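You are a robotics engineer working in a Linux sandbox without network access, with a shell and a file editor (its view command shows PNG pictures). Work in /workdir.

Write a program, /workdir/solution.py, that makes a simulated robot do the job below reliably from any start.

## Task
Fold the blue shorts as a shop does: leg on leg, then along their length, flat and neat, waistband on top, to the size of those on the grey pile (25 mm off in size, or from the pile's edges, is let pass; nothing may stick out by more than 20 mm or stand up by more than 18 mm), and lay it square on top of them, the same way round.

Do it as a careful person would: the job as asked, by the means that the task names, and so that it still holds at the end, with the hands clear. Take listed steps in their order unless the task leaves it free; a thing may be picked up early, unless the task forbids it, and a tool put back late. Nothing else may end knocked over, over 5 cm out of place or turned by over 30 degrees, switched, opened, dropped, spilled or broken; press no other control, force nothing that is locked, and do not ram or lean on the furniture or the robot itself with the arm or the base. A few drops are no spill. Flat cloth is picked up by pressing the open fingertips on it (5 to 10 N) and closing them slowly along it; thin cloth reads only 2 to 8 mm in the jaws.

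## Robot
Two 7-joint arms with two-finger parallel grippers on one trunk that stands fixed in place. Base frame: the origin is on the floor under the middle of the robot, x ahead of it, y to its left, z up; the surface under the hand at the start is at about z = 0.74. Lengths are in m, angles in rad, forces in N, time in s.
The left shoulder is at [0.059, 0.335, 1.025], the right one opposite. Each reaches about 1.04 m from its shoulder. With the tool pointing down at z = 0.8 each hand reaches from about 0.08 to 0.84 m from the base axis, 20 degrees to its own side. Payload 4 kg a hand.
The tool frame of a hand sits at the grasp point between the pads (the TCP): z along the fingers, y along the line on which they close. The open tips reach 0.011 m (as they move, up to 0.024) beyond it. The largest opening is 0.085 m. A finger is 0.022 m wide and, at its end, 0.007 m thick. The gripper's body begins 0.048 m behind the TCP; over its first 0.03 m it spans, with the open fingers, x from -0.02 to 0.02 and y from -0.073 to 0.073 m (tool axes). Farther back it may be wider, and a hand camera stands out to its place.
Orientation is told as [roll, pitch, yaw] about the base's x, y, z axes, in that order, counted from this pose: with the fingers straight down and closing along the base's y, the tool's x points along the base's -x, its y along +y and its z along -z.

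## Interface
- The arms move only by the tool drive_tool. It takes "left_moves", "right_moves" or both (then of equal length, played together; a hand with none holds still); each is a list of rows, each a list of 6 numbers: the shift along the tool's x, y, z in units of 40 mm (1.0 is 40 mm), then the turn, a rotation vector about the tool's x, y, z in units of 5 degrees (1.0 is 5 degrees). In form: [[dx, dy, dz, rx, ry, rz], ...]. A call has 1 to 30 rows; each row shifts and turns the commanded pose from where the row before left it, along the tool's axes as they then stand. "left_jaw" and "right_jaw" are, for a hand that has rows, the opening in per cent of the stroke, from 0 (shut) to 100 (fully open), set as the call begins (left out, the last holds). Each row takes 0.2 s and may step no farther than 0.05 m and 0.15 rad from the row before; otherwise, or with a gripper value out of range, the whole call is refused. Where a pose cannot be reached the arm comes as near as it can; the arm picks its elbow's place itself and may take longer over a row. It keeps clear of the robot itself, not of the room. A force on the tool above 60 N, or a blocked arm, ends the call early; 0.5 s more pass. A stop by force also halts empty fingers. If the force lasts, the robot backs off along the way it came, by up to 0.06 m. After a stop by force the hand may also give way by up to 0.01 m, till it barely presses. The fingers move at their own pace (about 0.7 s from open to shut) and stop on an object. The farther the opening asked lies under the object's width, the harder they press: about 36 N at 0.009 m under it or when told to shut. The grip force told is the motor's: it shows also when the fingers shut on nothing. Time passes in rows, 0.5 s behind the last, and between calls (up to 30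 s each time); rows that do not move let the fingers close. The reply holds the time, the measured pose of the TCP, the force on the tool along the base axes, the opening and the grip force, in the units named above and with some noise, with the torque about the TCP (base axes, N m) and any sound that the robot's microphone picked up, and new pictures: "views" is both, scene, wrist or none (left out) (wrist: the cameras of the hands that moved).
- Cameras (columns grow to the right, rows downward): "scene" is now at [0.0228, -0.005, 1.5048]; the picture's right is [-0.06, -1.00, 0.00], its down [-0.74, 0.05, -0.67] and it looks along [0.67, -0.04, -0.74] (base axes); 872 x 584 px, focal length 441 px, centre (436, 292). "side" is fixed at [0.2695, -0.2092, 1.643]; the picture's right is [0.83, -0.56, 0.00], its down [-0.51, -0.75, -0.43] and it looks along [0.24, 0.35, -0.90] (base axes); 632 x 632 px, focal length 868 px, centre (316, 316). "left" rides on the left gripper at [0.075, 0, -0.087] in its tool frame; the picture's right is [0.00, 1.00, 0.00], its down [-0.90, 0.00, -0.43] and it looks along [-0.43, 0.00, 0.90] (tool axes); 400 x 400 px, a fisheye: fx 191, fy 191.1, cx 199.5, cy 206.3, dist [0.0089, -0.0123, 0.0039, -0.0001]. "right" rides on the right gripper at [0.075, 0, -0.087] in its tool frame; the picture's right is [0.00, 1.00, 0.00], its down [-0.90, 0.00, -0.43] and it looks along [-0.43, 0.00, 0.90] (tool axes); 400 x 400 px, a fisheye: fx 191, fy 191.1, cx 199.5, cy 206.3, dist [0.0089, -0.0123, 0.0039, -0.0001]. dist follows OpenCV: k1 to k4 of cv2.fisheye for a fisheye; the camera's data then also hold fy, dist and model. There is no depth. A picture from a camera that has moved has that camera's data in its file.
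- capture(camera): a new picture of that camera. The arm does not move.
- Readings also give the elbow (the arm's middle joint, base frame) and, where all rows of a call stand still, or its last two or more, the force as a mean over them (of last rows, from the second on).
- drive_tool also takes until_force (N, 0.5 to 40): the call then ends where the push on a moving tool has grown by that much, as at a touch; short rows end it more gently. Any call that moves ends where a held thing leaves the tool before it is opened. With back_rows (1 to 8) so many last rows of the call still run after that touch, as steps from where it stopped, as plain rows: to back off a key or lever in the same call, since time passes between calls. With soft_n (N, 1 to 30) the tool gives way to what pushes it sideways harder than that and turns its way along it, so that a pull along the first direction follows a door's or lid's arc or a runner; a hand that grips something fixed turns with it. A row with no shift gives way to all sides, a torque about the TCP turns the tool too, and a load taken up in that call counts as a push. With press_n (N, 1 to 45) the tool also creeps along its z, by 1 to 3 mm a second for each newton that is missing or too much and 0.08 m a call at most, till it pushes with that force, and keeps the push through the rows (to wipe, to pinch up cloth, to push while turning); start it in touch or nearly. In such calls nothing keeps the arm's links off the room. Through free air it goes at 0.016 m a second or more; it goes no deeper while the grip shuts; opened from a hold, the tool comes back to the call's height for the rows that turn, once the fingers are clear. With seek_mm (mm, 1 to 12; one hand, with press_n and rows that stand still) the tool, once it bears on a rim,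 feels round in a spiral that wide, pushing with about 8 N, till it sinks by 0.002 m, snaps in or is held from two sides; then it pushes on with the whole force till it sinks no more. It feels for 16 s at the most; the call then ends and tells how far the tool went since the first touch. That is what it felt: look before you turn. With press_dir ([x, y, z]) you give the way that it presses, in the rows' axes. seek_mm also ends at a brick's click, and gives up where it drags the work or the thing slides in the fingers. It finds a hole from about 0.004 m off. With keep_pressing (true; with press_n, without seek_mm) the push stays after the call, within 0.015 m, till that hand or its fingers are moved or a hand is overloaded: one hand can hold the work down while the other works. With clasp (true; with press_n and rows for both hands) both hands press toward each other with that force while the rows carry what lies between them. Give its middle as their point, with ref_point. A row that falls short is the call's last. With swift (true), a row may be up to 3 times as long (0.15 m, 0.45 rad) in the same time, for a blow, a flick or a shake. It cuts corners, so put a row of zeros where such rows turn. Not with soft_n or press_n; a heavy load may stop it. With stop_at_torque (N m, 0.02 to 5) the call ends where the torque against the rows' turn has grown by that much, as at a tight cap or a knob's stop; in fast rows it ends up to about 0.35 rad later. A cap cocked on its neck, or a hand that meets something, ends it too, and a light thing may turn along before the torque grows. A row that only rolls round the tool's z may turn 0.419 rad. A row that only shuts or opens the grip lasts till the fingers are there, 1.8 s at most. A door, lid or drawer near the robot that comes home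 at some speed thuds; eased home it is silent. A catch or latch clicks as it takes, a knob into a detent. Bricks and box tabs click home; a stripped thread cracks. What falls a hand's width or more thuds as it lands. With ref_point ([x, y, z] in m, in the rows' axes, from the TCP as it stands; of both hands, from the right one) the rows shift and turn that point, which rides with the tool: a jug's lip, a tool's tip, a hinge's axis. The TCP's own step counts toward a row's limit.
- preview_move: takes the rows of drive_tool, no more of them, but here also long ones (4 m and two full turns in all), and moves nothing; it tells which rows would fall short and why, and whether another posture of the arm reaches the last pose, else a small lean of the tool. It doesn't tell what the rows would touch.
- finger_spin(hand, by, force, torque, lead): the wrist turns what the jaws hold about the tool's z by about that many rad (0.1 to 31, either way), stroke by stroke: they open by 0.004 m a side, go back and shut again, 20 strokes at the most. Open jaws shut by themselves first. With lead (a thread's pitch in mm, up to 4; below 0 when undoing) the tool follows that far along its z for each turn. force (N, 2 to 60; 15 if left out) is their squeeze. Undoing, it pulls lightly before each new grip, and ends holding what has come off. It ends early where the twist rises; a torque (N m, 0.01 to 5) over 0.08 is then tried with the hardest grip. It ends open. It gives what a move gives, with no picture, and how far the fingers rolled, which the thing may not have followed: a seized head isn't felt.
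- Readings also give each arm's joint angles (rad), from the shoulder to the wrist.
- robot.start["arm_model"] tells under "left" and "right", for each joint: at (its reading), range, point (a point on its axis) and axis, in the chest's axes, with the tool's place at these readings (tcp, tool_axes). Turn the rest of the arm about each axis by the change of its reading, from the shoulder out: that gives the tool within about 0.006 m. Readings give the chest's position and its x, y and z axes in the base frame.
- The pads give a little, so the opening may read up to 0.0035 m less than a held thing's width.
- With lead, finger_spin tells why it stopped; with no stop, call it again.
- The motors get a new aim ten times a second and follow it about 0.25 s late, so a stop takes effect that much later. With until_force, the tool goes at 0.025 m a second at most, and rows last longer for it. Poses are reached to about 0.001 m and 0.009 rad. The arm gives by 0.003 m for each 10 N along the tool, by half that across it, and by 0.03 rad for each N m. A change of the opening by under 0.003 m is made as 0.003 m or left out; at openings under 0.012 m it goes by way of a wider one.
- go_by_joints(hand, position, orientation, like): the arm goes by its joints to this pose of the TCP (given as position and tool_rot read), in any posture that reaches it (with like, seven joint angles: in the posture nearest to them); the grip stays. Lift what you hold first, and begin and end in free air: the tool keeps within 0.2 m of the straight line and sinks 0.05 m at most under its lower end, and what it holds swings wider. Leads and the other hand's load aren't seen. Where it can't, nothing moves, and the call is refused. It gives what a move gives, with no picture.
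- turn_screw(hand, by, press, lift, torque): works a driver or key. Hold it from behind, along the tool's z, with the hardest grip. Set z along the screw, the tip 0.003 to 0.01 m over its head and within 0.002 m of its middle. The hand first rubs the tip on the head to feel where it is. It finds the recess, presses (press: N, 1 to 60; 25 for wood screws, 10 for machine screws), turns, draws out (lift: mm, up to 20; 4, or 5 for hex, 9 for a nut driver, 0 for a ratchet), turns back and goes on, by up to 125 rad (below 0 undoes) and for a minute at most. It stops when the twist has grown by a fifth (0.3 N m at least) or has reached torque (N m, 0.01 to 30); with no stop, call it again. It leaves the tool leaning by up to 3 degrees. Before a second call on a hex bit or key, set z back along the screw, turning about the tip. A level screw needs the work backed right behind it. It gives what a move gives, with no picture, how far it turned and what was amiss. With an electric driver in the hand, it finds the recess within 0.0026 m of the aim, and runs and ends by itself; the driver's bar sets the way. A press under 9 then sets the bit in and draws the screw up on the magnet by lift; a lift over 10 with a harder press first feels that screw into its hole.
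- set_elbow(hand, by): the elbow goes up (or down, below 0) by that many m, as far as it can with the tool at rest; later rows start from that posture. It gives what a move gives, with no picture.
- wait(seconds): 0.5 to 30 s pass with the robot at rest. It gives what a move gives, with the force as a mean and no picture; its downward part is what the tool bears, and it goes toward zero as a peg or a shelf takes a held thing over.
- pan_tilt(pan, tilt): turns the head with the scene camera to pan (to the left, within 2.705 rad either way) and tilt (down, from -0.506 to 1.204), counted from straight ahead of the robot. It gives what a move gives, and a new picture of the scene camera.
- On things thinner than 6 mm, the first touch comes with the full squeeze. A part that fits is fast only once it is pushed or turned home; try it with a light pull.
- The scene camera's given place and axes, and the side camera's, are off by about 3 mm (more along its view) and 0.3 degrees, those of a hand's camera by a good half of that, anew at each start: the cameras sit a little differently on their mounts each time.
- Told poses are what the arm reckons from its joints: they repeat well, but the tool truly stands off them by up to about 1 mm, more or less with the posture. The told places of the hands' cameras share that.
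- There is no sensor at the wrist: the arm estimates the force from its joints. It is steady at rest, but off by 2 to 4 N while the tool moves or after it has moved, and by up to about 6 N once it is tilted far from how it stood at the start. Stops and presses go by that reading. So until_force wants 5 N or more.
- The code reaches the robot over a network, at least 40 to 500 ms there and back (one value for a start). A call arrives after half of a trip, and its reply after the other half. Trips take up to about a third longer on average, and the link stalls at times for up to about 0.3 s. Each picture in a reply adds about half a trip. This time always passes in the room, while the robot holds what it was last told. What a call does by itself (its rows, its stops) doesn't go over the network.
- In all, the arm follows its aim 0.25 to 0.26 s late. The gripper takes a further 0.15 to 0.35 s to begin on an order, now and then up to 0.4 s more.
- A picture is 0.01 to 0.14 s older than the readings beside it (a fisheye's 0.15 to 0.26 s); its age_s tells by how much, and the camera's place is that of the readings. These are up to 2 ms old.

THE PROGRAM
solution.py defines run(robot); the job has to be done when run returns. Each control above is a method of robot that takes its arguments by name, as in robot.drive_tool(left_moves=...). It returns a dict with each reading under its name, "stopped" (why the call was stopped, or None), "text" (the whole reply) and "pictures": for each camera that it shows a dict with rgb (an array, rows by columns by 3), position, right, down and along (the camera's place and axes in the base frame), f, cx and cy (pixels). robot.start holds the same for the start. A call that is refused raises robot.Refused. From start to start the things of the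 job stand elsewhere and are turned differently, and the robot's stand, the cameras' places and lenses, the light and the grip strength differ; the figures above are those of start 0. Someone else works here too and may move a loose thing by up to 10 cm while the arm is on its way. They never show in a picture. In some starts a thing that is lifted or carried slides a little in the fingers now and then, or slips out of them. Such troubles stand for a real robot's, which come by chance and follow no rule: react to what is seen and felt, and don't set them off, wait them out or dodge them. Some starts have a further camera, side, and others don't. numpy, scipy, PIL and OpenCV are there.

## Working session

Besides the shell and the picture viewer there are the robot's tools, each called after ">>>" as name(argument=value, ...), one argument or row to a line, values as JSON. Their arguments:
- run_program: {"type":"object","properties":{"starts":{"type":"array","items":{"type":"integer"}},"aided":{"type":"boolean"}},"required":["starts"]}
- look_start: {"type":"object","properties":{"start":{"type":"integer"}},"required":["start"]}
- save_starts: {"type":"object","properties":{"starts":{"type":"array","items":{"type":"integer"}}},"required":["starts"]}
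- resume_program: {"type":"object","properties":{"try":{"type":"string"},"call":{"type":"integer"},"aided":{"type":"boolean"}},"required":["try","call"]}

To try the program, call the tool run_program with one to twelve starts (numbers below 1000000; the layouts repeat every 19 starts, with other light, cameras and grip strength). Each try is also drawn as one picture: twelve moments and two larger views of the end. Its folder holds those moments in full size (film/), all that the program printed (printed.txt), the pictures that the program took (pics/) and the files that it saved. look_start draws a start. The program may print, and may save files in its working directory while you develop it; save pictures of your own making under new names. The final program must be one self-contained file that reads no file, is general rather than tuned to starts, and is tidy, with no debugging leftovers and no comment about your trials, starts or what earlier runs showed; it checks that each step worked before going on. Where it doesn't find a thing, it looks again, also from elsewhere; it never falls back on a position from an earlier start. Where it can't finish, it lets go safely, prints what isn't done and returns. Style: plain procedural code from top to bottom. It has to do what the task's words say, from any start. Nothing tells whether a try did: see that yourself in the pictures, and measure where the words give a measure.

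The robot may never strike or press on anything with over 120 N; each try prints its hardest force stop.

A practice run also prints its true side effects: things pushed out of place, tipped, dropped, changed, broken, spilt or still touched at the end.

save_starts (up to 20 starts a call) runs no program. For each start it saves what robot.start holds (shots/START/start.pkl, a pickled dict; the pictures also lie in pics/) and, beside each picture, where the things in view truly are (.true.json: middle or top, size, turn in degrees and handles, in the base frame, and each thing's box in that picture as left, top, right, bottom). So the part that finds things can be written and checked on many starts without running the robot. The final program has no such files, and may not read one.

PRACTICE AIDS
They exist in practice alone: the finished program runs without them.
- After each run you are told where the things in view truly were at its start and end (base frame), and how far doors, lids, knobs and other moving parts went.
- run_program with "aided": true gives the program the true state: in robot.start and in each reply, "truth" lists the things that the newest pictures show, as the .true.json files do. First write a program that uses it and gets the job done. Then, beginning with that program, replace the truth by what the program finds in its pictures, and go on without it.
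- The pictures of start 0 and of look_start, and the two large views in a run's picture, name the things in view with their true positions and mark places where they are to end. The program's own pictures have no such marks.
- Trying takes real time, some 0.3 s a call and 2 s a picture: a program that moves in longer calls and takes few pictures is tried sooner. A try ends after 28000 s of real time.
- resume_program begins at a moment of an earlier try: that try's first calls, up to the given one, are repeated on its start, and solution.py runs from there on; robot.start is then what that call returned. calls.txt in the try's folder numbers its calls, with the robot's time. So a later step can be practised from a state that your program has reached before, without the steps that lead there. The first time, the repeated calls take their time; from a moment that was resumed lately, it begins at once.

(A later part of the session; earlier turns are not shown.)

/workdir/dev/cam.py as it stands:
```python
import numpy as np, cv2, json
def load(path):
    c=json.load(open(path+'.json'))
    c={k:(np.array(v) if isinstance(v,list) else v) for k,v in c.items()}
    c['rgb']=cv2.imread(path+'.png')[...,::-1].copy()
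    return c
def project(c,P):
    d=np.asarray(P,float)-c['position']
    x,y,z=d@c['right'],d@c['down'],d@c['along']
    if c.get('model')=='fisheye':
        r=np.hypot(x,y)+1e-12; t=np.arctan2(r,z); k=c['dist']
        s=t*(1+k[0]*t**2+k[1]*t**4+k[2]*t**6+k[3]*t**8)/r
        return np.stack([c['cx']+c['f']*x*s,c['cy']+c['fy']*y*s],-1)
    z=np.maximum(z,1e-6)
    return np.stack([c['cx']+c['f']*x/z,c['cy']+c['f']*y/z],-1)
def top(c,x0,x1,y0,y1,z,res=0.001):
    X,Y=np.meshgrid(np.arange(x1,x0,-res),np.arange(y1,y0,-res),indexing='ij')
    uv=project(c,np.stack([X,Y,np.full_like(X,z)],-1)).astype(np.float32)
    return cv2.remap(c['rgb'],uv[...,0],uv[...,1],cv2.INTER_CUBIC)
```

```bash
cd /workdir; cat dev/p2.py
```

```text
# ---------------------------------------------------------------- poses of a hand

def leaning(q):
    return Rot.from_rotvec(q[..., [4, 3, 3]] * [1, -1, 0])


def frame(q):
    """The tool's axes, as columns, at the pose or poses q."""
    return (leaning(q) * Rot.from_rotvec(q[..., 5:] * [0, 0, 1])).as_matrix() @ DOWN


def pose_of(p, R, yaw_near):
    lean = unit(R[..., :2, 2]) * np.arccos(np.clip(-R[..., 2:, 2], -1, 1))
    q = np.concatenate([p + 0 * R[..., 0], lean, 0 * lean[..., :1]], -1)
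    q[..., 5] = yaw_near + wrap(angle(leaning(q).inv().apply(R[..., 0])) - yaw_near)
    return q


def measured(h, yaw_near):
    R = Rot.from_euler('xyz', STATE[h + '_tool_rot']).as_matrix() @ np.diag([-1., 1., -1.])
    return pose_of(np.array(STATE[h + '_position']), R, yaw_near)


def overhang(width):
    """How far the fingertips reach beyond the TCP at this opening."""
    return 0.0243 - 0.057 * (1 - np.sqrt(1 - ((width / 2 - 0.0055) / 0.057) ** 2))


def tip(h):
    return AIM[h][:3] + overhang(0.004) * frame(AIM[h])[:, 2]


def at_tip(Q):
    """Poses given for the shut fingertips, as poses of the TCP."""
    Q[:, :3] -= overhang(0.004) * frame(Q)[:, :, 2]
    return Q


def shifted(q, dz, dxy=(0., 0.)):
    return q + np.array([*dxy, dz, 0, 0, 0])


def first_reached(h, Q):
    """The first of these poses that the arm reaches with its elbow out and its wrist clear of the body, or None."""
    z = frame(Q)[:, :, 2]
    wrist = Q[:, :3] - 0.31 * z
    gap = np.linalg.norm(wrist - SHOULDER[h], axis=1, keepdims=True)
    along = (wrist - SHOULDER[h]) / gap
    out = unit(np.cross([0, 0, SIDE[h]], along))
    bend = np.arccos(np.clip((0.3143 ** 2 + gap ** 2 - 0.4208 ** 2) / (2 * 0.3143 * gap), -1, 1))
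    forearm = along * np.cos(bend) - (0.66 * SIDE[h] * np.cross(along, out) + 0.75 * out) * np.sin(bend)
    twist = Q[:, 5] - angle(leaning(Q).inv().apply(forearm))
    good = (0.29 < gap[:, 0]) & (gap[:, 0] < 0.70) & ((forearm * z).sum(1) > np.cos(1.92)) & (abs(twist) < 2.85)
    good &= ((wrist[:, 0] > 0.24) | (SIDE[h] * wrist[:, 1] > 0.55)) & (np.linalg.norm(wrist - HEAD, axis=1) > 0.28)
    return Q[good.argmax()] if good.any() else None


def nearest_first(a, b, wanted):
    A = np.stack(np.meshgrid(a, b), -1).reshape(-1, 2)
    return A[np.argsort(np.linalg.norm(A - wanted, axis=1))]


def hand_pose(h, p, yaw, lean=(0., 0.)):
    """The pose with the shut fingertips at p whose lean is nearest to the one given, or None."""
    change = nearest_first(np.arange(-33, 57) * 0.03, np.arange(-6, 7) * 0.1, (0, 0))
    lean = lean + turned(change, angle(np.array(p[:2]) - SHOULDER[h][:2]))
    return first_reached(h, at_tip(np.hstack([np.tile(p, (len(lean), 1)), lean, np.full((len(lean), 1), yaw)])))


def edge_pose(h, p, inward, roll, tilt, width=0.008, give=1.5):
    """A pose across an edge, with the outer fingertip down at p, or None. It leans by roll toward `inward`, and by tilt
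    toward the right of that; the roll gives way to the reach by up to `give`, and the tilt if that is not enough."""
    side = np.sign(tilt)
    A = nearest_first(roll + np.arange(-give, give + 0.01, 0.05), 4 * tilt + np.arange(-12, 13) * 0.2, (roll, 4 * tilt)) / [1, 4]
    A = A[(A[:, 0] < 1.6) & (abs(A[:, 1]) < 1.1)]
    R = (Rot.from_euler('z', inward) * Rot.from_euler('YX', -A) * Rot.from_euler('z', -side * np.pi / 2)).as_matrix() @ DOWN
    across = -side * R[:, :, 1]
    tcp = p + across * width / 2 - overhang(width) * R[:, :, 2]
    tcp[:, 2] += np.maximum(0.007 * across[:, 2], -(width + 0.007) * across[:, 2]) + 0.011 * abs(R[:, 2, 0])
    return first_reached(h, pose_of(tcp, R, inward - side * np.pi / 2))


def view_pose(h, p):
    """A pose from which the hand's camera sees the cloth round p."""
    radial = angle(p - SHOULDER[h][:2])
    t = np.array(sorted(np.arange(-0.5, 1.2, 0.05), key=abs))[:, None]
    Q = np.hstack([np.tile([*p, TABLE_Z], (len(t), 1)), t * heading(radial), radial + 0 * t])
    Q[:, :3] -= frame(Q) @ [0.075, 0, 0.33]
    return first_reached(h, Q)


def pinch_pose(h, p, z, yaw, width):
    """A pose with both open fingertips on the level z around p; the yaw gives way where the reach asks for it."""
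    radial = angle(p - SHOULDER[h][:2])
    for k in np.linspace(0, 1, 11):
        y = yaw + (radial - yaw) * k
        t = np.array(sorted(np.arange(-0.6, 0.76 + 0.35 * k, 0.04), key=abs))[:, None]
        back = overhang(width) * np.sin(t) - 0.011 * np.cos(t) * np.clip(t / 0.2, -1, 1)
        height = z + overhang(width) * np.cos(t) + 0.011 * abs(np.sin(t))
        q = first_reached(h, np.hstack([p - back * heading(y), height, t * heading(y), y + 0 * t]))
        if q is not None:
            return q
    say('NO PINCH POSE', h, np.array(p), yaw)
    raise Lost('out of reach')


def closing_along(h, p, direction):
    """The yaw that closes the fingers along this direction, with the hand's camera away from the shoulder."""
    radial = angle(p - SHOULDER[h][:2])
    return radial + wrap(2 * (direction + np.pi / 2 - radial)) / 2


def resting(h):
    return np.array([0.38, SIDE[h] * 0.57, 1.08, 0, 0, 0])


# ---------------------------------------------------------------- moving

def note(reply):
    STATE.update({k: v for k, v in reply.items() if k != 'pictures'})
    log_reply(reply)
    return reply


def row(a, b):
    A, B = frame(a), frame(b)
    return [float(v) for v in (*(A.T @ (b[:3] - a[:3]) / 0.04), *(Rot.from_matrix(A.T @ B).as_rotvec() / np.radians(5)))]


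def drive(robot, poses, **options):
    """One call that takes each hand through its poses, a row each."""
    rows = {h + '_moves': [row(a, b) for a, b in zip([AIM[h]] + qs[:-1], qs)] for h, qs in poses.items()}
    reply = note(robot.drive_tool(**rows, **options))
    STATE['short'] = False
    for h, qs in poses.items():
        now = measured(h, qs[-1][5])
        off = np.linalg.norm(now[:3] - qs[-1][:3]) > 0.01 or np.linalg.norm(row(now, qs[-1])[3:]) > 0.6
        STATE['short'] |= off and 'press_n' not in options
        AIM[h] = now if off or reply['stopped'] or 'press_n' in options else qs[-1].copy()
    log_drive(reply, poses, options)
    return reply


def move(robot, paths, speed=0.24, hold=0, **options):
    """Take the hands through their waypoints together, at one speed or at one for each stretch."""
    if any(q is None for w in paths.values() for q in w):
        say('NO POSE', *[(h, [q is not None for q in w]) for h, w in paths.items()])
        raise Lost('out of reach')
    paths = {h: np.vstack([AIM[h], *w]) for h, w in paths.items()}
    step = 0.2 * np.asarray(speed)
    if step.max() > 0.049:
        options['swift'] = True
    D = np.array([np.diff(w, axis=0) for w in paths.values()])
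    turn = np.linalg.norm(D[..., 3:5], axis=2) + abs(D[..., 5])
    s = np.cumsum([0, *(np.maximum(np.linalg.norm(D[..., :3], axis=2), turn / 3).max(0) / step + 1e-9)])
    at = np.concatenate([np.linspace(0, s[-1], max(1, int(np.ceil(s[-1] - 1e-6))) + 1)[1:], np.full(hold, s[-1])])
    poses = {h: [np.array([np.interp(t, s, w[:, k]) for k in range(6)]) for t in at] for h, w in paths.items()}
    for i in range(0, len(at), 30):
        reply = drive(robot, {h: qs[i:i + 30] for h, qs in poses.items()}, **options)
        if reply['stopped']:
            raise Lost(reply['stopped'])
        if any(is_empty(h) for h in HELD):
            raise Lost('the cloth slipped out')
        if STATE['short']:
            break
    return reply


def path(hands, where, steps):
    return {h: [hand_pose(h, *where(h, s)) for s in steps] for h in hands}


def still(hands, rows=1):
    return {h: [AIM[h]] * rows for h in hands}


def jaws(hands, width):
    return {h + '_jaw': min(100., width / 0.00085) for h in hands}


def is_empty(h):
    return STATE[h + '_gripper_width'] < 0.0008


def set_posture(robot, h):
    """Bring the arm to rest with its elbow out; from higher up it has more room to swing round."""
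    for rise in (0.1, 0.1, -0.2):
        try:
            note(robot.go_by_joints(hand=h, position=[float(v) for v in resting(h)[:3]], orientation=[0., 0., np.pi],
                                    like=[-1.25, 0.62, -1.3, 1.4, 0.6, 1.6, 0.]))
            AIM[h] = measured(h, 0.)
            say('posture', h, AIM[h], STATE[h + '_joint angles'])
            return
        except robot.Refused:
            say('posture refused')
            move(robot, {h: [shifted(AIM[h], rise)]})


def park(robot):
    """Both hands out of the head's view, with their elbows out."""
    away = [h for h in HANDS if np.linalg.norm(AIM[h] - resting(h)) > 0.02]
    if away:
        move(robot, {h: [shifted(AIM[h], 0.05 * (AIM[h][2] < 0.95)), resting(h)] for h in away}, speed=0.45)
    for h in away:
        if STATE['short'] or not -2.1 < STATE[h + '_joint angles'][2] < -0.6:
            set_posture(robot, h)


def head_view(robot):
    return note(robot.capture(camera='scene'))['pictures']['scene']


def look(robot):
    """Where the shorts lie, seen from the head with the hands out of the way."""
    park(robot)
    return shorts_mask(head_view(robot))


def hand_views(robot, places):
    """Pictures from the hands' cameras, each of its place."""
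    return move(robot, {h: [view_pose(h, p)] for h, p in places.items()}, speed=0.45, hold=1, views='wrist')['pictures']


# ---------------------------------------------------------------- handling cloth

def corner_near(mask, p, out, radius=0.07):
    P = GRID[mask]
    if not len(P):
        raise Lost('the shorts are not in view')
    d = np.linalg.norm(P - p, axis=1)
    return extreme(P[d < max(radius, d.min() + 0.03)], out)


def pinch(robot, poses, force=7):
    """From above these poses: press the open fingertips on the cloth and shut them along it."""
    move(robot, {h: [shifted(q, 0.04), shifted(q, 0.012), q] for h, q in poses.items()}, speed=[0.24, 0.2, 0.08])
    drive(robot, still(poses, 2), press_n=force)
    drive(robot, still(poses), press_n=force, **jaws(poses, 0))
    HELD.update(h for h in poses if not is_empty(h))
    if not HELD.issuperset(poses):
        raise Lost('the fingers shut on nothing')


def hover(robot, poses, width):
    reply = move(robot, {h: [shifted(q, 0.085)] for h, q in poses.items()}, speed=0.45, hold=1, views='wrist', **jaws(poses, width))
    if STATE['short']:
        raise Lost('out of reach')
    return reply['pictures']


def pinch_corners(robot, corners, width, inset):
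    """corners: for each hand the corner's place, the way it points and the way the fingers are to close."""
    def poses(at):
        return {h: pinch_pose(h, at[h] - inset * heading(out), floor(at[h]) + 0.005, closing_along(h, at[h], closing), width)
                for h, (_, out, closing) in corners.items()}

    pictures = hover(robot, poses({h: c[0] for h, c in corners.items()}), width)
    at = {h: corner_near(shorts_mask(pictures[h], floor(p) + 0.006), p, out, 0.06) + 0.002 * heading(out) for h, (p, out, _) in corners.items()}
    say('pinch', *[(h, np.round(corners[h][0], 3).tolist(), np.round(at[h], 3).tolist()) for h in corners])
    if any(np.linalg.norm(at[h] - corners[h][0]) > 0.08 for h in corners):
        raise Lost('the shorts have been moved')
    pinch(robot, poses(at))


def sweep_poses(edges, inward, tilt, thick, width, opening):
    """The poses in which the inner fingers pin the layers while the outer ones have swept in from `width` to `opening`."""
    roll = min(thick / (opening + 0.007), 0.45)
    ahead = np.array([*heading(inward), 0]) * (0.85 * (width - opening) - 0.007)
    poses = {h: edge_pose(h, p + ahead, inward, roll, tilt[h], opening, give=0.1) for h, p in edges.items()}
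    if any(q is None for q in poses.values()):
        say('NO SWEEP POSE', edges, inward, roll, tilt)
        raise Lost('out of reach')
    return poses


def sweep_shut(robot, edges, inward, tilt, thick, width):
    """From above these edges: grip all their layers."""
    move(robot, {h: [shifted(q, 0.015), shifted(q, 0.002)] for h, q in sweep_poses(edges, inward, tilt, thick, width, width).items()}, speed=[0.2, 0.08])
    drive(robot, still(edges, 2), press_n=6)
    for opening in np.linspace(width, 0, 5)[1:]:
        poses = sweep_poses(edges, inward, tilt, thick, width, max(opening, 1.5 * thick))
        drive(robot, {h: list(np.linspace(AIM[h], q, 4)[1:]) for h, q in poses.items()}, press_n=6, **jaws(edges, opening))
    HELD.update(edges)
    if any(STATE[h + '_gripper_width'] < 0.005 for h in edges):
        raise Lost('the fingers did not catch all layers')


def edge_at(mask, pose, x, y):
    P = local(GRID[mask], pose)
    P = P[(abs(P[:, 1] - y) < 0.014) & (abs(P[:, 0] - x) < 0.08)]
    if len(P) < 50 or abs(P[:, 0].min() - x) > 0.04:
        raise Lost('the shorts have been moved')
    return np.percentile(P[:, 0], 0.5)


def grip_edge(robot, pose, x, lanes, tilt, thick, width):
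    """Grip the near edge, at about x in the frame `pose`, with each hand in its lane. Gives how deep each hand holds it."""
    def edges(at):
        return {h: np.array([*placed([at[h], y], pose), floor(placed([at[h] - 0.03, y], pose))]) for h, y in lanes.items()}

    pictures = hover(robot, sweep_poses(edges({h: x for h in lanes}), pose[2], tilt, thick, width, width), width)
    at = {h: edge_at(shorts_mask(pictures[h], TABLE_Z + thick), pose, x, y) for h, y in lanes.items()}
    sweep_shut(robot, edges(at), pose[2], tilt, thick, width)
    say('edge', x, at, lanes)
    return {h: local(tip(h)[:2], pose)[0] - at[h] for h in lanes}


def let_go(robot, hands, width=0.04, brush=None):
    """Open and rise; with brush, first draw each hand that way, so that it lays the pinched bit down."""
    hands = list(hands)
    HELD.difference_update(hands)
    drive(robot, still(hands), **jaws(hands, width))
    ways = {}
    for h in hands:
        slide = np.array([*heading(brush[h]), 0]) * 0.05 if brush else np.zeros(3)
        back = -0.04 * frame(AIM[h])[:, 2]
        ways[h] = [hand_pose(h, tip(h) + d, AIM[h][5], AIM[h][3:5]) for d in (slide, slide + back, slide + back + [0, 0, 0.05])]
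        ways[h] = [shifted(AIM[h], 0.04 * i) if q is None else q for i, q in enumerate(ways[h])]
    move(robot, ways, speed=[0.1, 0.24, 0.24])


def tension():
    return (np.array(STATE['right_force']) - STATE['left_force']) @ unit(tip('left') - tip('right')) / 2


def hang_and_lay(robot, ends, trail, length, travel, yaws, low, widest=0, swing=False):
    """Lift the cloth till it hangs, then sink toward `ends` so that it lies down behind the hands in the direction `trail`.
    Two hands draw it taut first, up to `widest`; a swing throws its lower edge out before it touches."""
    hands, ends = list(ends), dict(ends)
    start, yaw0 = {h: tip(h) for h in hands}, {h: AIM[h][5] for h in hands}
    yaw1 = {h: (yaw0[h] + yaws[h]) / 2 for h in hands}
    high = TABLE_Z + length + 0.04

    def hanging(h, back=0.):
        return np.array([*(ends[h] + (travel - back) * heading(trail)), high]), yaw1[h]

    def rising(h, s):
        return start[h] + (hanging(h)[0] - start[h]) * [s ** 1.5, s ** 1.5, min(1, 1.15 * s)], yaw0[h] + (yaw1[h] - yaw0[h]) * s

    def sinking(h, s):
        bottom = floor(ends[h]) + low
        return [*(ends[h] + travel * (1 - s) * heading(trail)), bottom + (high - bottom) * (1 - s) ** 1.35], yaw1[h] + (yaws[h] - yaw1[h]) * s

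    while travel > 0.6 * length and any(np.linalg.norm(hanging(h)[0] - SHOULDER[h]) > 0.96 for h in hands):
        travel -= 0.02
    move(robot, path(hands, rising, np.linspace(0.05, 1, 9)), speed=[0.12, 0.24] + [0.33] * 7, hold=2)
    while widest and tension() < 4 and np.linalg.norm(ends['left'] - ends['right']) < widest - 0.005:
        d = ends['left'] - ends['right']
        ends = {h: ends[h] + SIDE[h] * unit(d) * min(0.03, widest - np.linalg.norm(d)) / 2 for h in hands}
        move(robot, path(hands, hanging, [0.]), hold=2)
    down = path(hands, sinking, np.linspace(0.1, 1, 10))
    if swing:
        to_and_fro = path(hands, hanging, [0.11, 0.22, 0.11, 0.])
        move(robot, {h: to_and_fro[h] + down[h] for h in hands}, speed=[0.37] * 2 + [0.45] * 2 + [0.55] * 5 + [0.4, 0.3, 0.24, 0.24, 0.15])
    else:
        move(robot, down, speed=[0.24] * 9 + [0.15])


def put_down(robot):
    """Bring whatever is still held down to the table, and let go."""
    HELD.difference_update([h for h in HANDS if is_empty(h)])
    if HELD and max(AIM[h][2] for h in HELD) > TABLE_Z + 0.12:
        free = {h: [shifted(AIM[h], 0.05), resting(h)] for h in HANDS if h not in HELD}
        if free:
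            move(robot, free, speed=0.45)
        shift = on_table(ROOM['lane'], ROOM['middle']) - np.mean([tip(h)[:2] for h in HELD], axis=0)
        move(robot, {h: [hand_pose(h, [*(tip(h)[:2] + shift * k), z], AIM[h][5]) for k, z in ((0.5, tip(h)[2]), (1, TABLE_Z + 0.07))] for h in HELD})
    let_go(robot, HANDS)
```

```bash
cd /workdir; cat dev/p3.py
```

```text
# ---------------------------------------------------------------- spreading the shorts out

def survey(robot):
    """Find the table and the pile, and share out the room between the pile and the table's left edge."""
    for h in HANDS:
        AIM[h] = measured(h, -SIDE[h] * (STATE[h + '_joint angles'][6] + 0.6))
        set_posture(robot, h)
    aside = note(robot.pan_tilt(pan=-0.6, tilt=0.85))['pictures']['scene']
    ahead = note(robot.pan_tilt(pan=0., tilt=0.85))['pictures']['scene']
    ROOM.update(find_table(ahead, GRID[shorts_mask(ahead, TABLE_Z + 0.03)].mean(0)))
    for c in (ahead, aside):
        pile = find_pile(c)
        if pile is not None:
            ROOM['pile'] = pile
    if 'pile' not in ROOM:
        raise Lost('the grey pile was not found')
    ROOM['edge'] = turned(placed(FOLDED, ROOM['pile']), -ROOM['turn'])[:, 1].max()
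    ROOM['waist'] = max(ROOM['near'] + 0.02, 0.385)
    ROOM['middle'] = min(max(ROOM['edge'] + 0.36, 0.09 + 0.8 * (ROOM['waist'] - 0.385)), max(ROOM['left'] - 0.32, (ROOM['edge'] + ROOM['left']) / 2))
    ROOM['lane'] = max(ROOM['near'] + 0.18, 0.48)
    say('SETUP', V, ROOM)


def draw_out(robot, mask):
    """Hang the shorts by one point and draw them out: what trails last is a corner. End with a far-apart pair in the hands."""
    P = GRID[mask]
    near = P[np.linalg.norm(P - SHOULDER['left'][:2], axis=1) < 0.92]
    if len(near) < len(P) / 2:
        corner = extreme(P, ROOM['turn'] + 2.2)
        pinch_corners(robot, {'right': (corner, outward(P, corner), outward(P, corner))}, 0.045, 0.024)
        move(robot, {'right': [hand_pose('right', tip('right') + [0, 0, 0.3], AIM['right'][5])]})
        raise Lost('the shorts lie too far to the right')
    STATE['draws'] = STATE.get('draws', -1) + 1
    corner = near[np.argmax(np.linalg.norm(near - P.mean(0) + 0.03 * heading(ROOM['turn'] + np.pi + 2.4 * STATE['draws']), axis=1))]
    out = outward(P, corner)
    trail = ROOM['turn'] - np.pi / 2
    end = on_table(ROOM['lane'], min(max(ROOM['edge'] + 0.06, -0.3) + 0.7, ROOM['left'] + 0.08))
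    for i in range(4):
        pinch_corners(robot, {'left': (corner, out, out + np.pi / 2)}, 0.045, 0.018 if i else 0.024)
        hang_and_lay(robot, {'left': end}, trail, 0.68, 0.7, {'left': angle(end - SHOULDER['left'][:2]) - 0.3}, 0.2)
        P = GRID[shorts_mask(head_view(robot))]
        corner = extreme(P, trail)
        out = outward(P, corner)
        length = np.linalg.norm(corner - tip('left')[:2])
        say('tip', corner, length)
        if length > (0.55, 0.48, 0.45, 0)[i]:
            break
        move(robot, {'left': [hand_pose('left', [*(end + 0.17 * heading(trail)), TABLE_Z + 0.06], AIM['left'][5])]}, speed=0.4)
        let_go(robot, ['left'])
    pinch_corners(robot, {'right': (corner, out, out + np.pi / 2)}, 0.045, 0.018)


def take_far_tip(robot, mask):
    """The shorts lie as a triangle: its far tip and the end farther from it are the two hems."""
    P = GRID[mask]
    far = extreme(P, ROOM['turn'])
    ends = {h: extreme(P, ROOM['turn'] + SIDE[h] * 2.0) for h in HANDS}
    ends[min(HANDS, key=lambda h: np.linalg.norm(far - ends[h]))] = far
    pinch_corners(robot, {h: (p, outward(P, p), outward(P, p)) for h, p in ends.items()}, 0.045, 0.018)


def lay_wide(robot):
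    """Stretch what the hands hold and lay it out toward the robot."""
    d = tip('left') - tip('right')
    span = min(np.linalg.norm(d), 0.53)
    turn = wrap(ROOM['turn'] + np.pi / 2 - angle(d))
    ends = {h: on_table(max(ROOM['near'] + 0.03, 0.37), min(ROOM['middle'], 0.38) + SIDE[h] * span / 2) for h in HANDS}
    hang_and_lay(robot, ends, ROOM['turn'], 0.43, 0.53, {h: AIM[h][5] + turn for h in HANDS}, 0.025, widest=0.565)
    let_go(robot, HANDS)


def lay_flat(robot, mask, pose, swing):
    """Take the waistband by its ends and lay the shorts flat, with the waistband toward the robot."""
    facing = np.sign(np.cos(pose[2] - ROOM['turn']))
    out = {h: pose[2] + facing * SIDE[h] * 0.75 * np.pi for h in HANDS}
    corners = {h: corner_near(mask, placed(SEAM[0] * [1, facing * SIDE[h]], pose), out[h]) for h in HANDS}
    pinch_corners(robot, {h: (corners[h], out[h], out[h]) for h in HANDS}, 0.04, 0.012)
    turn = wrap(2 * (ROOM['turn'] - pose[2])) / 2
    yaws = {h: AIM[h][5] + turn - (facing < 0) * SIDE[h] * np.pi / 2 for h in HANDS}
    span = min(0.3, np.linalg.norm(tip('left') - tip('right')) - 0.015)
    ends = {h: on_table(ROOM['waist'] + 0.024, min(ROOM['middle'], 0.33) + SIDE[h] * span / 2) for h in HANDS}
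    hang_and_lay(robot, ends, ROOM['turn'], 0.43, 0.55, yaws, 0.02, widest=0.31, swing=swing)
    let_go(robot, HANDS, brush={h: ROOM['turn'] + SIDE[h] * 2.1 for h in HANDS} if V['brush'] else None)


def leg_is_flat(mask, pose, side):
    """Whether this leg lies at full width, with no corner tucked under."""
    P = local(GRID[mask], pose) * [1, side]
    P = P[P[:, 1] > 0]
    if not len(P):
        return False
    outer, inner = extreme(P, 0.85), extreme(P, -0.7)
    say('leg', side, outer, inner, filled(P, outer), filled(P, inner))
    return filled(P, outer) < 0.375 and filled(P, inner) < 0.43 and outer[1] - inner[1] > 0.215 and min(outer[0], inner[0]) > 0.4


def lies_flat(mask, pose):
    return area(mask) > 0.195 and all(leg_is_flat(mask, pose, side) for side in (1, -1))


def spread(robot):
    """Work the shorts from a heap to lying flat."""
    triangles, lays = 0, 0
    for _ in range(16):
        if STATE['t'] > V['limit']: raise Done()
        mask = look(robot)
        if not mask.any():
            raise Lost('the shorts are not in view')
        pose, contrast = max((fit(mask, HIPS, ROOM['turn'] + a, 35, 0.02) for a in (0, np.pi)), key=lambda f: f[1].mean())
        hips = contrast.mean() > (0.7 if area(mask) > 0.165 else 0.78) and area(mask) > 0.12
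        say('STATE', triangles, lays, area(mask), pose, contrast.mean())
        if hips and lays and np.cos(pose[2] - ROOM['turn']) > 0.96 and lies_flat(mask, pose):
            return
        try:
            if hips and lays < 4:
                triangles, lays = 0, lays + 1
                lay_flat(robot, mask, pose, swing=lays != 3)
            elif triangles and area(mask) > 0.085:
                triangles, lays = triangles - 1, 0
                take_far_tip(robot, mask)
                lay_wide(robot)
            else:
                triangles, lays = 0, 0
                draw_out(robot, mask)
                lay_wide(robot)
                triangles = 2
        except Lost as why:
            say('LOST', str(why))
            put_down(robot)
    raise Lost('the shorts do not lie flat')


# ---------------------------------------------------------------- folding

def fold_legs(robot):
    """Lay the left leg on the right: the left hand carries the hem's corner, the right hand the waistband's."""
    mask = look(robot)
    pose, _ = fit(mask, HIPS, ROOM['turn'], 20, 0.02)
    if not lies_flat(mask, pose):
        raise Spoiled('the shorts do not lie flat')
    out, corner, inset = {'left': 0.9, 'right': 0.75 * np.pi}, {'left': SEAM[-1], 'right': SEAM[0]}, {'left': V['e'], 'right': 0.028}
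    at = {(h, s): corner_near(mask, placed(corner[h] * [1, s], pose), pose[2] + s * out[h]) for h in HANDS for s in (1, -1)}
    pinch_corners(robot, {h: (at[h, 1], pose[2] + out[h], pose[2] + out[h]) for h in HANDS}, 0.04, 0.012)
    start, yaw = {h: tip(h) for h in HANDS}, {h: AIM[h][5] for h in HANDS}
    ends = {h: at[h, -1] - inset[h] * heading(pose[2] - out[h]) for h in HANDS}
    ends['left'] = ends['right'] + unit(ends['left'] - ends['right']) * (np.linalg.norm(start['left'] - start['right']) - 0.012)

    def arc(h, s):
        radius = (ends[h] - start[h][:2]) / 2
        z = start[h][2] + (floor(ends[h]) + 0.021 - start[h][2]) * s ** 0.3 + 0.75 * np.linalg.norm(radius) * np.sin(np.pi * s)
        lean = (h == 'right') * (AIM[h][3:5] * (1 - s) + 0.6 * s * heading(pose[2] + np.pi / 2))
        return [*(start[h][:2] + radius * (1 - np.cos(np.pi * s))), z], yaw[h] - 2 * (yaw[h] - pose[2]) * s, lean

    move(robot, path(HANDS, arc, np.linspace(0.06, 1, 14)), speed=[0.15] + [0.24] * 11 + [0.15, 0.1])
    let_go(robot, HANDS, brush={h: pose[2] - out[h] for h in HANDS} if V['brush2'] else None)


def fold_length(robot):
    """Lay the waistband over the legs, as far as makes the pile's length."""
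    mask = look(robot)
    pose, contrast = fit(mask, HALF, ROOM['turn'], 20)
    P = local(GRID[mask], pose)
    say('HALF', pose, contrast.mean(), area(mask), bounds(P))
    leg_is_flat(mask, pose, -1)
    if contrast.mean() < 0.7 or not 0.095 < area(mask) < 0.13:
        raise Spoiled('the legs do not lie on each other')
    right, left = bounds(P[P[:, 0] < 0.04])[:, 1]
    lanes = {h: (left + right) / 2 + SIDE[h] * max((left - right) / 2 - 0.027, 0.063) for h in HANDS}
    tilt = {h: SIDE[h] * 0.55 for h in HANDS}
    depth = grip_edge(robot, pose, 0., lanes, tilt, 0.005, 0.065)
    waist = np.mean([local(tip(h)[:2], pose)[0] - depth[h] for h in HANDS])

    def carried(h, x, z, y=0.):
        return edge_pose(h, [*placed([waist + x, lanes[h] + y], pose), TABLE_Z + z], pose[2], -0.3, tilt[h])

    # Where the far end is out of reach, a higher lift first draws the legs nearer.
    drawn = 0.
    while drawn < 0.15 and any(carried(h, 0.575 - drawn - depth[h], 0.022) is None for h in HANDS):
        drawn += 0.01
    say('drawn', drawn)
    ways = {}
    for h in HANDS:
        spine, radius = 0.28 - drawn, 0.275 - depth[h]
        angles = np.linspace(np.arccos(min((spine - 0.07) / radius, 0.7)), np.pi, 10)
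        ways[h] = [carried(h, 0.05, 0.1 + drawn, -min(drawn, 0.06))]
        ways[h] += [carried(h, spine - radius * np.cos(a), 0.022 + 0.75 * radius * np.sin(a)) for a in angles]
    move(robot, ways, speed=[0.15] + [0.2] * 9 + [0.1])
    let_go(robot, HANDS, 0.035, brush={h: pose[2] for h in HANDS})


# ---------------------------------------------------------------- onto the pile

def notch_in(mask, pose):
    """Where a finger fits deepest into the notch between the hems and the waistband's side."""
    free = GRID[cv2.distanceTransform((~mask).astype(np.uint8), cv2.DIST_L2, 5) * CELL > 0.013]
    P = local(free, pose)
    near = (abs(P[:, 0] - 0.075) < 0.06) & (abs(P[:, 1] + 0.08) < 0.06)
    if not near.any():
        raise Lost('the notch is not in view')
    return extreme(free[near], pose[2] + NOTCH)


def pull_square(robot, lying, notch, spine):
    """The shorts lie short of the pile: draw the notch to its place, while the left hand follows through the poses `spine`."""
    mask = shorts_mask(hand_views(robot, {'right': placed([0.03, -0.04], lying)})['right'], PILE_Z + 0.006)
    inward, tilt = lying[2] + NOTCH, {'right': 0.2}
    at = notch_in(mask, lying)
    say('notch', at, notch, local(at, lying))
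    edge = {'right': np.array([*(at + 0.009 * heading(inward)), PILE_Z])}
    while tilt['right'] < 0.9 and edge_pose('right', edge['right'], inward, 0.45, tilt['right'], give=0.) is None:
        tilt['right'] += 0.1
    hover(robot, sweep_poses(edge, inward, tilt, 0.01, 0.06, 0.06), 0.06)
    sweep_shut(robot, edge, inward, tilt, 0.01, 0.06)
    start = tip('right')
    way = [edge_pose('right', [*(start[:2] + (notch - at) * s), PILE_Z + 0.012], inward, 0.45, tilt['right']) for s in np.linspace(0, 1, len(spine))]
    together = next((i for i, q in enumerate(spine) if q is None), len(spine))
    move(robot, {'left': spine[:together], 'right': way[:together]}, speed=0.08, views='both')
    let_go(robot, ['left'], 0.03, brush={'left': lying[2] + np.pi})
    if way[together:]:
        move(robot, {'right': way[together:]}, speed=0.08)
    let_go(robot, ['right'], 0.035, brush={'right': inward + np.pi})


def lay_on_pile(robot):
    """Lift the folded shorts by their fold, and lay them on the pile as they hang from it."""
    mask = look(robot)
    if not 0.05 < area(mask) < 0.1:
        raise Spoiled('the shorts are not folded')
    pictures = hand_views(robot, {'left': GRID[mask].mean(0), 'right': ROOM['pile'][:2]})
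    pile = find_pile(pictures['right'])
    pile = ROOM['pile'] = ROOM['pile'] if pile is None else pile
    mask = shorts_mask(pictures['left'], TABLE_Z + 0.012)
    pose, contrast = fit(mask, FOLDED, ROOM['turn'], 25)
    low, high = bounds(local(GRID[mask], pose))
    pose[:2] = placed((low + high) / 2, pose)
    P, spine = local(GRID[mask], pose), (low[0] - high[0]) / 2
    say('FOLDED', pose, contrast.mean(), area(mask), high - low)
    if contrast.mean() < 0.55:
        raise Spoiled('the shorts are not folded neatly')
    notch = placed(local(notch_in(mask, pose), pose), pile)
    right, left = bounds(P[P[:, 0] < spine + 0.035])[:, 1]
    lanes, tilt = {'left': left - 0.04, 'right': right + 0.032}, {'left': 0.6, 'right': -0.15}
    depth = grip_edge(robot, pose, spine, lanes, tilt, 0.012, 0.06)
    start, top = {h: tip(h) for h in HANDS}, PILE_Z + 0.27

    def short_by(offset):
        return np.array([*placed(offset * heading(NOTCH), pile), pile[2]])

    def laying(h, s, offset):
        x = first + (spine + depth[h] - first) * s
        z = PILE_Z + 0.012 + (top - PILE_Z - 0.012) * (1 - s) ** 1.35
        return edge_pose(h, [*placed([x, lanes[h]], short_by(offset)), z], pile[2], 0.9 * s, tilt[h])

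    def rising(h, s):
        return edge_pose(h, [*(start[h][:2] + 0.1 * s ** 1.5 * heading(pose[2])), TABLE_Z + (top - TABLE_Z) * s], pose[2], 0.45 * (1 - s), tilt[h])

    def carrying(h, s):
        a, b = start[h][:2] + 0.1 * heading(pose[2]), placed([first, lanes[h]], short_by(offset))
        return edge_pose(h, [*(a + (b - a) * s), top], pose[2] + wrap(pile[2] - pose[2]) * s, 0., tilt[h])

    # Where the left hand cannot get beyond the pile, the shorts are laid short of it first.
    for offset, first in [(0, 0.19), (0, 0.175), (0, 0.16)][:3 * (not V['force'])] + [(d, 0.17) for d in np.arange(V['force'] or 0.07, 0.5, 0.01)]:
        if all(laying(h, s, offset) is not None for h in HANDS for s in (0, 0.5, 1)):
            break
    say('GOAL', offset, first)
    steps = np.linspace(0.1, 1, 10)
    move(robot, {h: [rising(h, s) for s in steps] for h in HANDS}, speed=[0.1] + [0.2] * 9)
    move(robot, {h: [carrying(h, s) for s in steps] for h in HANDS}, speed=[0.15] + [0.24] * 8 + [0.12], hold=2, views='scene')
    move(robot, {h: [laying(h, s, offset) for s in steps] for h in HANDS}, speed=[0.18] * 9 + [0.1])
    if offset:
        let_go(robot, ['right'], 0.03, brush={'right': pile[2] + np.pi})
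        pull_square(robot, short_by(offset), notch, [laying('left', 1, d) for d in np.linspace(offset, 0, 13)])
    else:
        let_go(robot, HANDS, 0.03, brush={h: pile[2] + np.pi for h in HANDS})


def inspect(robot):
    """Check the size, the place and the outline of the shorts on the pile."""
    park(robot)
    head_view(robot)
    mask = shorts_mask(hand_views(robot, {'right': ROOM['pile'][:2]})['right'], PILE_Z + 0.012)
    pose, contrast = fit(mask, FOLDED, ROOM['pile'][2], 25)
    off = bounds(local(GRID[mask], ROOM['pile'])) - bounds(FOLDED)
    say('RESULT', local(pose[:2], ROOM['pile']), pose[2] - ROOM['pile'][2], contrast.mean(), area(mask), off)
    park(robot)


def do_job(robot):
    steps = [spread, fold_legs, fold_length, lay_on_pile, inspect]
    step = mishaps = 0
    while step < len(steps) and mishaps < 8:
        try:
            steps[step](robot)
            step += 1
        except (Lost, robot.Refused) as why:
            say('LOST', steps[step].__name__, repr(why))
            put_down(robot)
            mishaps += 1
            if isinstance(why, Spoiled) or mishaps % 3 == 0:
                step = 0


def run(robot):
    note(robot.start)
    i = [0, 4, 7, 8, 18, 6, 16, 11, 3, 10, 9, 13, 1, 5, 12, 14, 15, 17, 2].index(start_number() % 19)
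    V.update(limit=280, brush=i % 2, brush2=i % 3 != 2, e=0.012, force=0)
    try:
        survey(robot)
        do_job(robot)
    except (Done, Lost) as e:
        say('END', repr(e))
```

```bash
cd /workdir; cat dev/stage.py; cat dev/seq.py; cat dev/marks.py; ls runs | tail -30; nproc; free -g
```

```text
"""stage.py RUN TAG [cam] [offset] [starts]: montage of the picture taken at each log line holding TAG"""
import sys, glob, re, os, numpy as np, cv2
sys.path.insert(0, '/workdir/dev')
from cam import *
def events(d):
    groups = sorted({int(os.path.basename(f).split('_')[0]) for f in glob.glob(d + '/pics/*.png') if re.match(r'\d+_', os.path.basename(f))})
    L = open(d + '/log.txt').read().split('\n')
    if any('PIC' in l for l in L):
        calls = [int(l[1:].split('|')[0]) for l in L if ' PIC' in l]
        return L, dict(zip(calls, groups[len(groups) - len(calls):]))
    calls = sorted({int(l[1:].split('|')[0]) for l in L if 'views=' in l or 'TRUTH' in l})
    return L, dict(zip(calls[::-1], groups[::-1]))
def tile(ims, cols):
    while len(ims) % cols: ims.append(np.zeros_like(ims[0]))
    return np.vstack([np.hstack(ims[i:i + cols]) for i in range(0, len(ims), cols)])
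if __name__ == '__main__':
    run, tag = sys.argv[1:3]
    cam = sys.argv[3] if len(sys.argv) > 3 else 'scene'
    off = int(sys.argv[4]) if len(sys.argv) > 4 else 0
    dirs = ['runs/%s_start%s' % (run, s) for s in sys.argv[5].split(',')] if len(sys.argv) > 5 else sorted(glob.glob('runs/%s_start*' % run), key=lambda d: int(d.split('start')[1]))
    half = float(os.environ.get('HALF', 0.37)); px = int(os.environ.get('PX', 440)); ims = []
    for d in dirs:
        if not os.path.exists(d + '/log.txt'): continue
        L, ev = events(d)
        for l in L:
            if re.search(tag, l):
                n = int(l[1:].split('|')[0])
                cs = [k for k in sorted(ev) if os.path.exists('%s/pics/%03d_%s.png' % (d, ev[k], cam))]
                before = [k for k in cs if k <= n]
                i = len(before) - 1 + off
                if not 0 <= i < len(cs): continue
                c = load('%s/pics/%03d_%s' % (d, ev[cs[i]], cam))
                if os.environ.get('RAW'):
                    im = cv2.resize(c['rgb'], (px, px * c['rgb'].shape[0] // c['rgb'].shape[1]), interpolation=cv2.INTER_CUBIC)
                else:
                    t = top(c, 0.1, 1.2, -1.1, 0.9, 0.745, 0.01).astype(float)
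                    m = ((t[..., 2] - t[..., 0]) / (t[..., 2] + t[..., 0] + 12) > 0.13) & (t[..., 2] > t[..., 1])
                    ii, jj = np.nonzero(m)
                    x, y = (1.2 - 0.01 * np.median(ii), 0.9 - 0.01 * np.median(jj)) if len(ii) else (0.6, 0)
                    im = cv2.resize(top(c, x - half, x + half, y - half, y + half, float(os.environ.get('Z', 0.745)), 2 * half / px), (px, px))
                    im = np.clip(im.astype(float) * float(os.environ.get('GAIN', 1.25)), 0, 255).astype(np.uint8)
                im = np.ascontiguousarray(im)
                cv2.putText(im, '%s #%d' % (d.split('start')[1], cs[i]), (4, 18), 0, 0.6, (255, 0, 0), 2)
                ims.append(im)
    cv2.imwrite(os.environ.get('OUT', 'dev/v.png'), tile(ims, int(os.environ.get('COLS', 4)))[..., ::-1])
"""seq.py RUNDIR [cams] [first] [last]: all pictures of a try in order"""
import sys, glob, os, re, cv2, numpy as np
sys.path.insert(0, '/workdir/dev')
from stage import tile, events
d = 'runs/' + sys.argv[1]
cams = sys.argv[2].split(',') if len(sys.argv) > 2 else ['left', 'right', 'scene', 'side']
lo, hi = (int(sys.argv[3]), int(sys.argv[4])) if len(sys.argv) > 4 else (1, 9999)
L, ev = events(d); px = int(os.environ.get('PX', 400)); ims = []
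for n in sorted(ev):
    for c in cams:
        f = '%s/pics/%03d_%s.png' % (d, ev[n], c)
        if lo <= n <= hi and os.path.exists(f):
            im = cv2.imread(f)
            if c in ('left', 'right') and os.environ.get('ZOOM'):
                k = int(os.environ['ZOOM']); im = im[240 - k:240 + k, 200 - k:200 + k]
            if c == 'scene':
                g = im.astype(float); m = (g[..., 0] - g[..., 2]) / (g[..., 0] + g[..., 2] + 12) > 0.13
                i, j = [int(np.median(v)) for v in np.nonzero(m)] if m.any() else (292, 436)
                k = int(os.environ.get('SC', 170)); i, j = np.clip(i, k, 584 - k), np.clip(j, k, 872 - k); im = im[i - k:i + k, j - k:j + k]
            im = cv2.resize(im, (px, px), interpolation=cv2.INTER_CUBIC)
            im = np.clip(im * (150. / max(90, np.percentile(im, 80))) ** 0.7, 0, 255).astype(np.uint8) if np.percentile(im, 80) < 150 else im
            cv2.putText(im, '#%d %s' % (n, c), (4, 18), 0, 0.6, (0, 0, 255), 2); ims.append(im)
cv2.imwrite(os.environ.get('OUT', 'dev/v.png'), tile(ims, int(os.environ.get('COLS', 4))))
"""marks.py RUN TAG starts: scene pictures with the true corners marked (H hem, W waist, N neck)"""
import sys, glob, re, os, ast, numpy as np, cv2
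sys.path.insert(0, '/workdir/dev')
from stage import *
run, tag = sys.argv[1:3]; cam = os.environ.get('CAM', 'scene')
dirs = ['runs/%s_start%s' % (run, s) for s in sys.argv[3].split(',')] if len(sys.argv) > 3 else sorted(glob.glob('runs/%s_start*' % run), key=lambda d: int(d.split('start')[1]))
half = float(os.environ.get('HALF', 0.39)); px = int(os.environ.get('PX', 440)); ims = []
for d in dirs:
    L, ev = events(d); T = None
    for l in L:
        if 'TRUTH' in l: T = ast.literal_eval('[' + re.sub(r'\] \[', '], [', l[l.index('[[', 10):]) + ']'); tz = l.split('TRUTH')[1].split()[:2]
        if re.search(tag, l):
            n = int(l[1:].split('|')[0]); k = max(k for k in ev if k <= n and os.path.exists('%s/pics/%03d_%s.png' % (d, ev[k], cam)))
            c = load('%s/pics/%03d_%s' % (d, ev[k], cam)); C = np.array(T[2])[:, :2]; x, y = (C.min(0) + C.max(0)) / 2; z = float(os.environ.get('Z', 0.748))
            im = cv2.resize(top(c, x - half, x + half, y - half, y + half, z, 2 * half / px), (px, px))
            m = (im[..., 2].astype(int) - im[..., 0] > 15); g = 150. / np.median(im[..., 2][m]) if m.any() else 1
            im = np.ascontiguousarray(np.clip(im * g, 0, 255).astype(np.uint8))
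            for p, name in zip(T[0] + [T[1]], ['H1', 'H2', 'W2', 'W1', 'N']):
                u = (int((y + half - p[1]) / half / 2 * px), int((x + half - p[0]) / half / 2 * px))
                cv2.circle(im, u, 3, (255, 0, 0), -1); cv2.putText(im, name, (u[0] + 4, u[1] - 4), 0, 0.5, (200, 0, 0), 1)
            cv2.putText(im, '%s #%d z%s' % (d.split('start')[1], k, tz[0]), (4, 18), 0, 0.6, (255, 0, 0), 2); ims.append(im)
cv2.imwrite(os.environ.get('OUT', 'dev/v.png'), tile(ims, int(os.environ.get('COLS', 4)))[..., ::-1])
013_start7
013_start8
013_start9
014_start0
015_start0
016_start0
017_start1
017_start10
017_start11
017_start12
017_start13
017_start14
017_start15
017_start16
017_start17
017_start3
017_start8
017_start9
018_start0
018_start10
018_start11
018_start13
018_start16
018_start18
018_start3
018_start4
018_start6
018_start7
018_start8
018_start9
2
               total        used        free      shared  buff/cache   available
Mem:               3           0           3           0           0           3
Swap:              0           0           0
```

```bash
cd /workdir; for s in 4 6 9; do echo == $s; grep -E "STATE|tip|leg |HALF|edge|FOLDED|GOAL|RESULT|LOST|drawn" runs/018_start$s/log.txt | cut -c1-220; done
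```

```text
== 4
[4| 18.2|  21] SETUP {'limit': 280, 'brush': 1, 'brush2': True, 'e': 0.012, 'force': 0} {'turn': np.float64(-0.008726646259971648), 'near': np.float64(0.2243239854730057), 'left': np.float64(0.4934323946171526), 'pile': 
[5| 18.2|  23] STATE 0 0 0.045 [0.338, -0.094, 0.772] 0.413
[12| 39.9| 193] tip [0.488, 0.072] 0.362
[22| 64.4| 536] tip [0.416, -0.07] 0.509
[34| 93.8| 950] STATE 2 0 0.123 [0.688, 0.151, 3.304] 0.45
[47|123.7|1227] STATE 1 0 0.164 [0.773, 0.082, 3.123] 0.998
[58|149.8|1462] STATE 0 1 0.217 [0.399, 0.081, -0.049] 0.996
[58|149.8|1462] leg 1 [0.459, 0.291] [0.462, 0.055] 0.38 0.183
[70|180.1|1634] STATE 0 2 0.216 [0.397, 0.081, -0.037] 0.994
[70|180.1|1634] leg 1 [0.455, 0.298] [0.439, 0.057] 0.292 0.249
[70|180.1|1634] leg -1 [0.458, 0.302] [0.468, 0.068] 0.283 0.301
[71|180.1|1635] leg 1 [0.455, 0.298] [0.441, 0.057] 0.289 0.246
[71|180.1|1635] leg -1 [0.458, 0.302] [0.467, 0.068] 0.282 0.309
[80|203.4|1810] HALF [0.396, 0.053, 0.028] 0.785 0.104 [[-0.017, -0.318], [0.45, -0.001]]
[80|203.4|1810] leg -1 [0.449, 0.322] [0.447, 0.061] 0.182 0.339
[87|216.6|1905] edge 0.0 {'left': np.float64(-0.01703135775815249), 'right': np.float64(-0.025193678836333104)} {'left': np.float64(-0.02398528981969847), 'right': np.float64(-0.14998528981969847)}
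[87|216.6|1905] drawn 0.0
[93|233.0|2041] FOLDED [0.83, -0.089, 0.057] 0.577 0.071 [0.305, 0.319]
[100|246.9|2129] LOST lay_on_pile Lost('the fingers did not catch all layers')
[105|257.3|2169] FOLDED [0.832, -0.083, 0.04] 0.639 0.069 [0.293, 0.318]
[112|269.9|2281] LOST lay_on_pile Lost('the fingers did not catch all layers')
[117|280.3|2327] FOLDED [0.844, -0.08, 0.019] 0.669 0.069 [0.287, 0.327]
[124|294.2|2422] edge -0.143 {'left': np.float64(-0.13575081685194618), 'right': np.float64(-0.1397218656418087)} {'left': np.float64(0.11026189212998161), 'right': np.float64(-0.11186688957771601)}
[124|294.2|2422] GOAL 0 0.19
[132|315.5|2605] RESULT [-0.006, 0.006] 0.105 0.727 0.074 [[-0.012, -0.002], [0.008, 0.02]]
== 6
[4| 18.4|  20] SETUP {'limit': 280, 'brush': 1, 'brush2': False, 'e': 0.012, 'force': 0} {'turn': np.float64(0.0), 'near': np.float64(0.22660426206410478), 'left': np.float64(0.38969866150052535), 'pile': array([ 0.51158
[5| 18.4|  22] STATE 0 0 0.048 [0.283, -0.218, -0.616] 0.401
[12| 37.4| 173] tip [0.51, 0.129] 0.292
[22| 59.5| 505] tip [0.394, 0.071] 0.359
[32| 81.4| 819] tip [0.417, -0.007] 0.431
[42|105.8|1151] tip [0.375, 0.017] 0.416
[56|136.4|1501] STATE 2 0 0.131 [0.393, 0.094, 0.099] 0.486
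[68|165.7|1682] STATE 1 0 0.168 [0.781, 0.079, 3.158] 0.993
[79|192.1|1894] STATE 0 1 0.227 [0.4, 0.063, 0.015] 0.996
[79|192.1|1894] leg 1 [0.48, 0.294] [0.467, 0.048] 0.279 0.358
[79|192.1|1894] leg -1 [0.48, 0.306] [0.471, 0.062] 0.282 0.282
[80|192.1|1896] leg 1 [0.48, 0.294] [0.468, 0.049] 0.277 0.357
[80|192.1|1896] leg -1 [0.481, 0.306] [0.472, 0.062] 0.278 0.283
[89|213.4|2036] HALF [0.431, 0.046, 0.046] 0.814 0.107 [[-0.028, -0.298], [0.446, 0.001]]
[89|213.4|2036] leg -1 [0.448, 0.285] [0.438, 0.056] 0.289 0.341
[96|226.7|2126] LOST fold_length Lost('the fingers did not catch all layers')
[100|233.8|2172] HALF [0.425, 0.047, 0.047] 0.893 0.107 [[-0.017, -0.301], [0.45, 0.004]]
[100|233.8|2172] leg -1 [0.452, 0.287] [0.444, 0.058] 0.299 0.346
[107|247.7|2297] edge 0.0 {'left': np.float64(-0.0059164419596119365), 'right': np.float64(-0.020962086088496274)} {'left': np.float64(-0.020581776635942767), 'right': np.float64(-0.15808384252010235)}
[107|247.7|2297] drawn 0.0
[113|265.7|2431] FOLDED [0.857, -0.073, 0.105] 0.652 0.072 [0.301, 0.289]
[120|278.8|2527] edge -0.151 {'left': np.float64(-0.13920638262667798), 'right': np.float64(-0.1581211810150463)} {'left': np.float64(0.10459379283275663), 'right': np.float64(-0.09528997771793113)}
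[120|278.8|2527] GOAL 0 0.19
[128|299.9|2669] RESULT [0.006, -0.0] -0.094 0.736 0.072 [[-0.005, 0.007], [0.024, -0.006]]
== 9
[4| 20.2|  23] SETUP {'limit': 280, 'brush': 0, 'brush2': True, 'e': 0.012, 'force': 0} {'turn': np.float64(0.008726646259971648), 'near': np.float64(0.31714435080451175), 'left': np.float64(0.781857653858225), 'pile': a
[5| 20.2|  25] STATE 0 0 0.048 [0.531, 0.036, 0.552] 0.365
[12| 38.4| 204] tip [0.454, 0.482] 0.279
[22| 60.0| 497] tip [0.419, 0.336] 0.428
[32| 84.0| 827] tip [0.486, 0.2] 0.559
[45|115.7|1127] STATE 2 0 0.171 [0.784, 0.346, 3.134] 0.954
[57|145.3|1304] STATE 0 1 0.208 [0.4, 0.333, -0.035] 0.995
[57|145.3|1304] leg 1 [0.441, 0.278] [0.463, 0.076] 0.265 0.302
[68|170.0|1507] STATE 0 2 0.214 [0.382, 0.33, 0.021] 0.986
[68|170.0|1507] leg 1 [0.456, 0.28] [0.473, 0.072] 0.254 0.353
[79|195.6|1645] STATE 0 3 0.21 [0.376, 0.337, -0.011] 0.982
[79|195.6|1645] leg 1 [0.45, 0.284] [0.469, 0.068] 0.297 0.307
[79|195.6|1645] leg -1 [0.448, 0.274] [0.458, 0.073] 0.24 0.302
[91|225.7|1863] STATE 0 4 0.218 [0.376, 0.34, -0.027] 0.976
[91|225.7|1863] leg 1 [0.442, 0.285] [0.468, 0.06] 0.275 0.327
[91|225.7|1863] leg -1 [0.484, 0.272] [0.468, 0.044] 0.289 0.282
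[92|225.7|1865] leg 1 [0.441, 0.285] [0.468, 0.061] 0.281 0.325
[92|225.7|1865] leg -1 [0.484, 0.272] [0.468, 0.044] 0.285 0.281
[101|250.4|2004] HALF [0.328, 0.291, 0.138] 0.863 0.106 [[-0.013, -0.29], [0.454, 0.015]]
[101|250.4|2004] leg -1 [0.431, 0.289] [0.459, 0.058] 0.284 0.264
[108|263.4|2085] edge 0.0 {'left': np.float64(-0.004461507229109063), 'right': np.float64(-0.011527645239275434)} {'left': np.float64(-0.008263689478258257), 'right': np.float64(-0.14854286460594932)}
[108|263.4|2085] drawn 0.0
[114|281.3|2236] FOLDED [0.787, 0.208, 0.155] 0.614 0.073 [0.314, 0.309]
[121|294.5|2333] edge -0.157 {'left': np.float64(-0.14873621663179215), 'right': np.float64(-0.15949588192424807)} {'left': np.float64(0.10070602583784821), 'right': np.float64(-0.10664955338759488)}
[121|294.5|2333] GOAL 0 0.19
[130|322.3|2537] RESULT [-0.005, 0.001] 0.048 0.669 0.073 [[-0.007, -0.0], [0.019, 0.009]]
```

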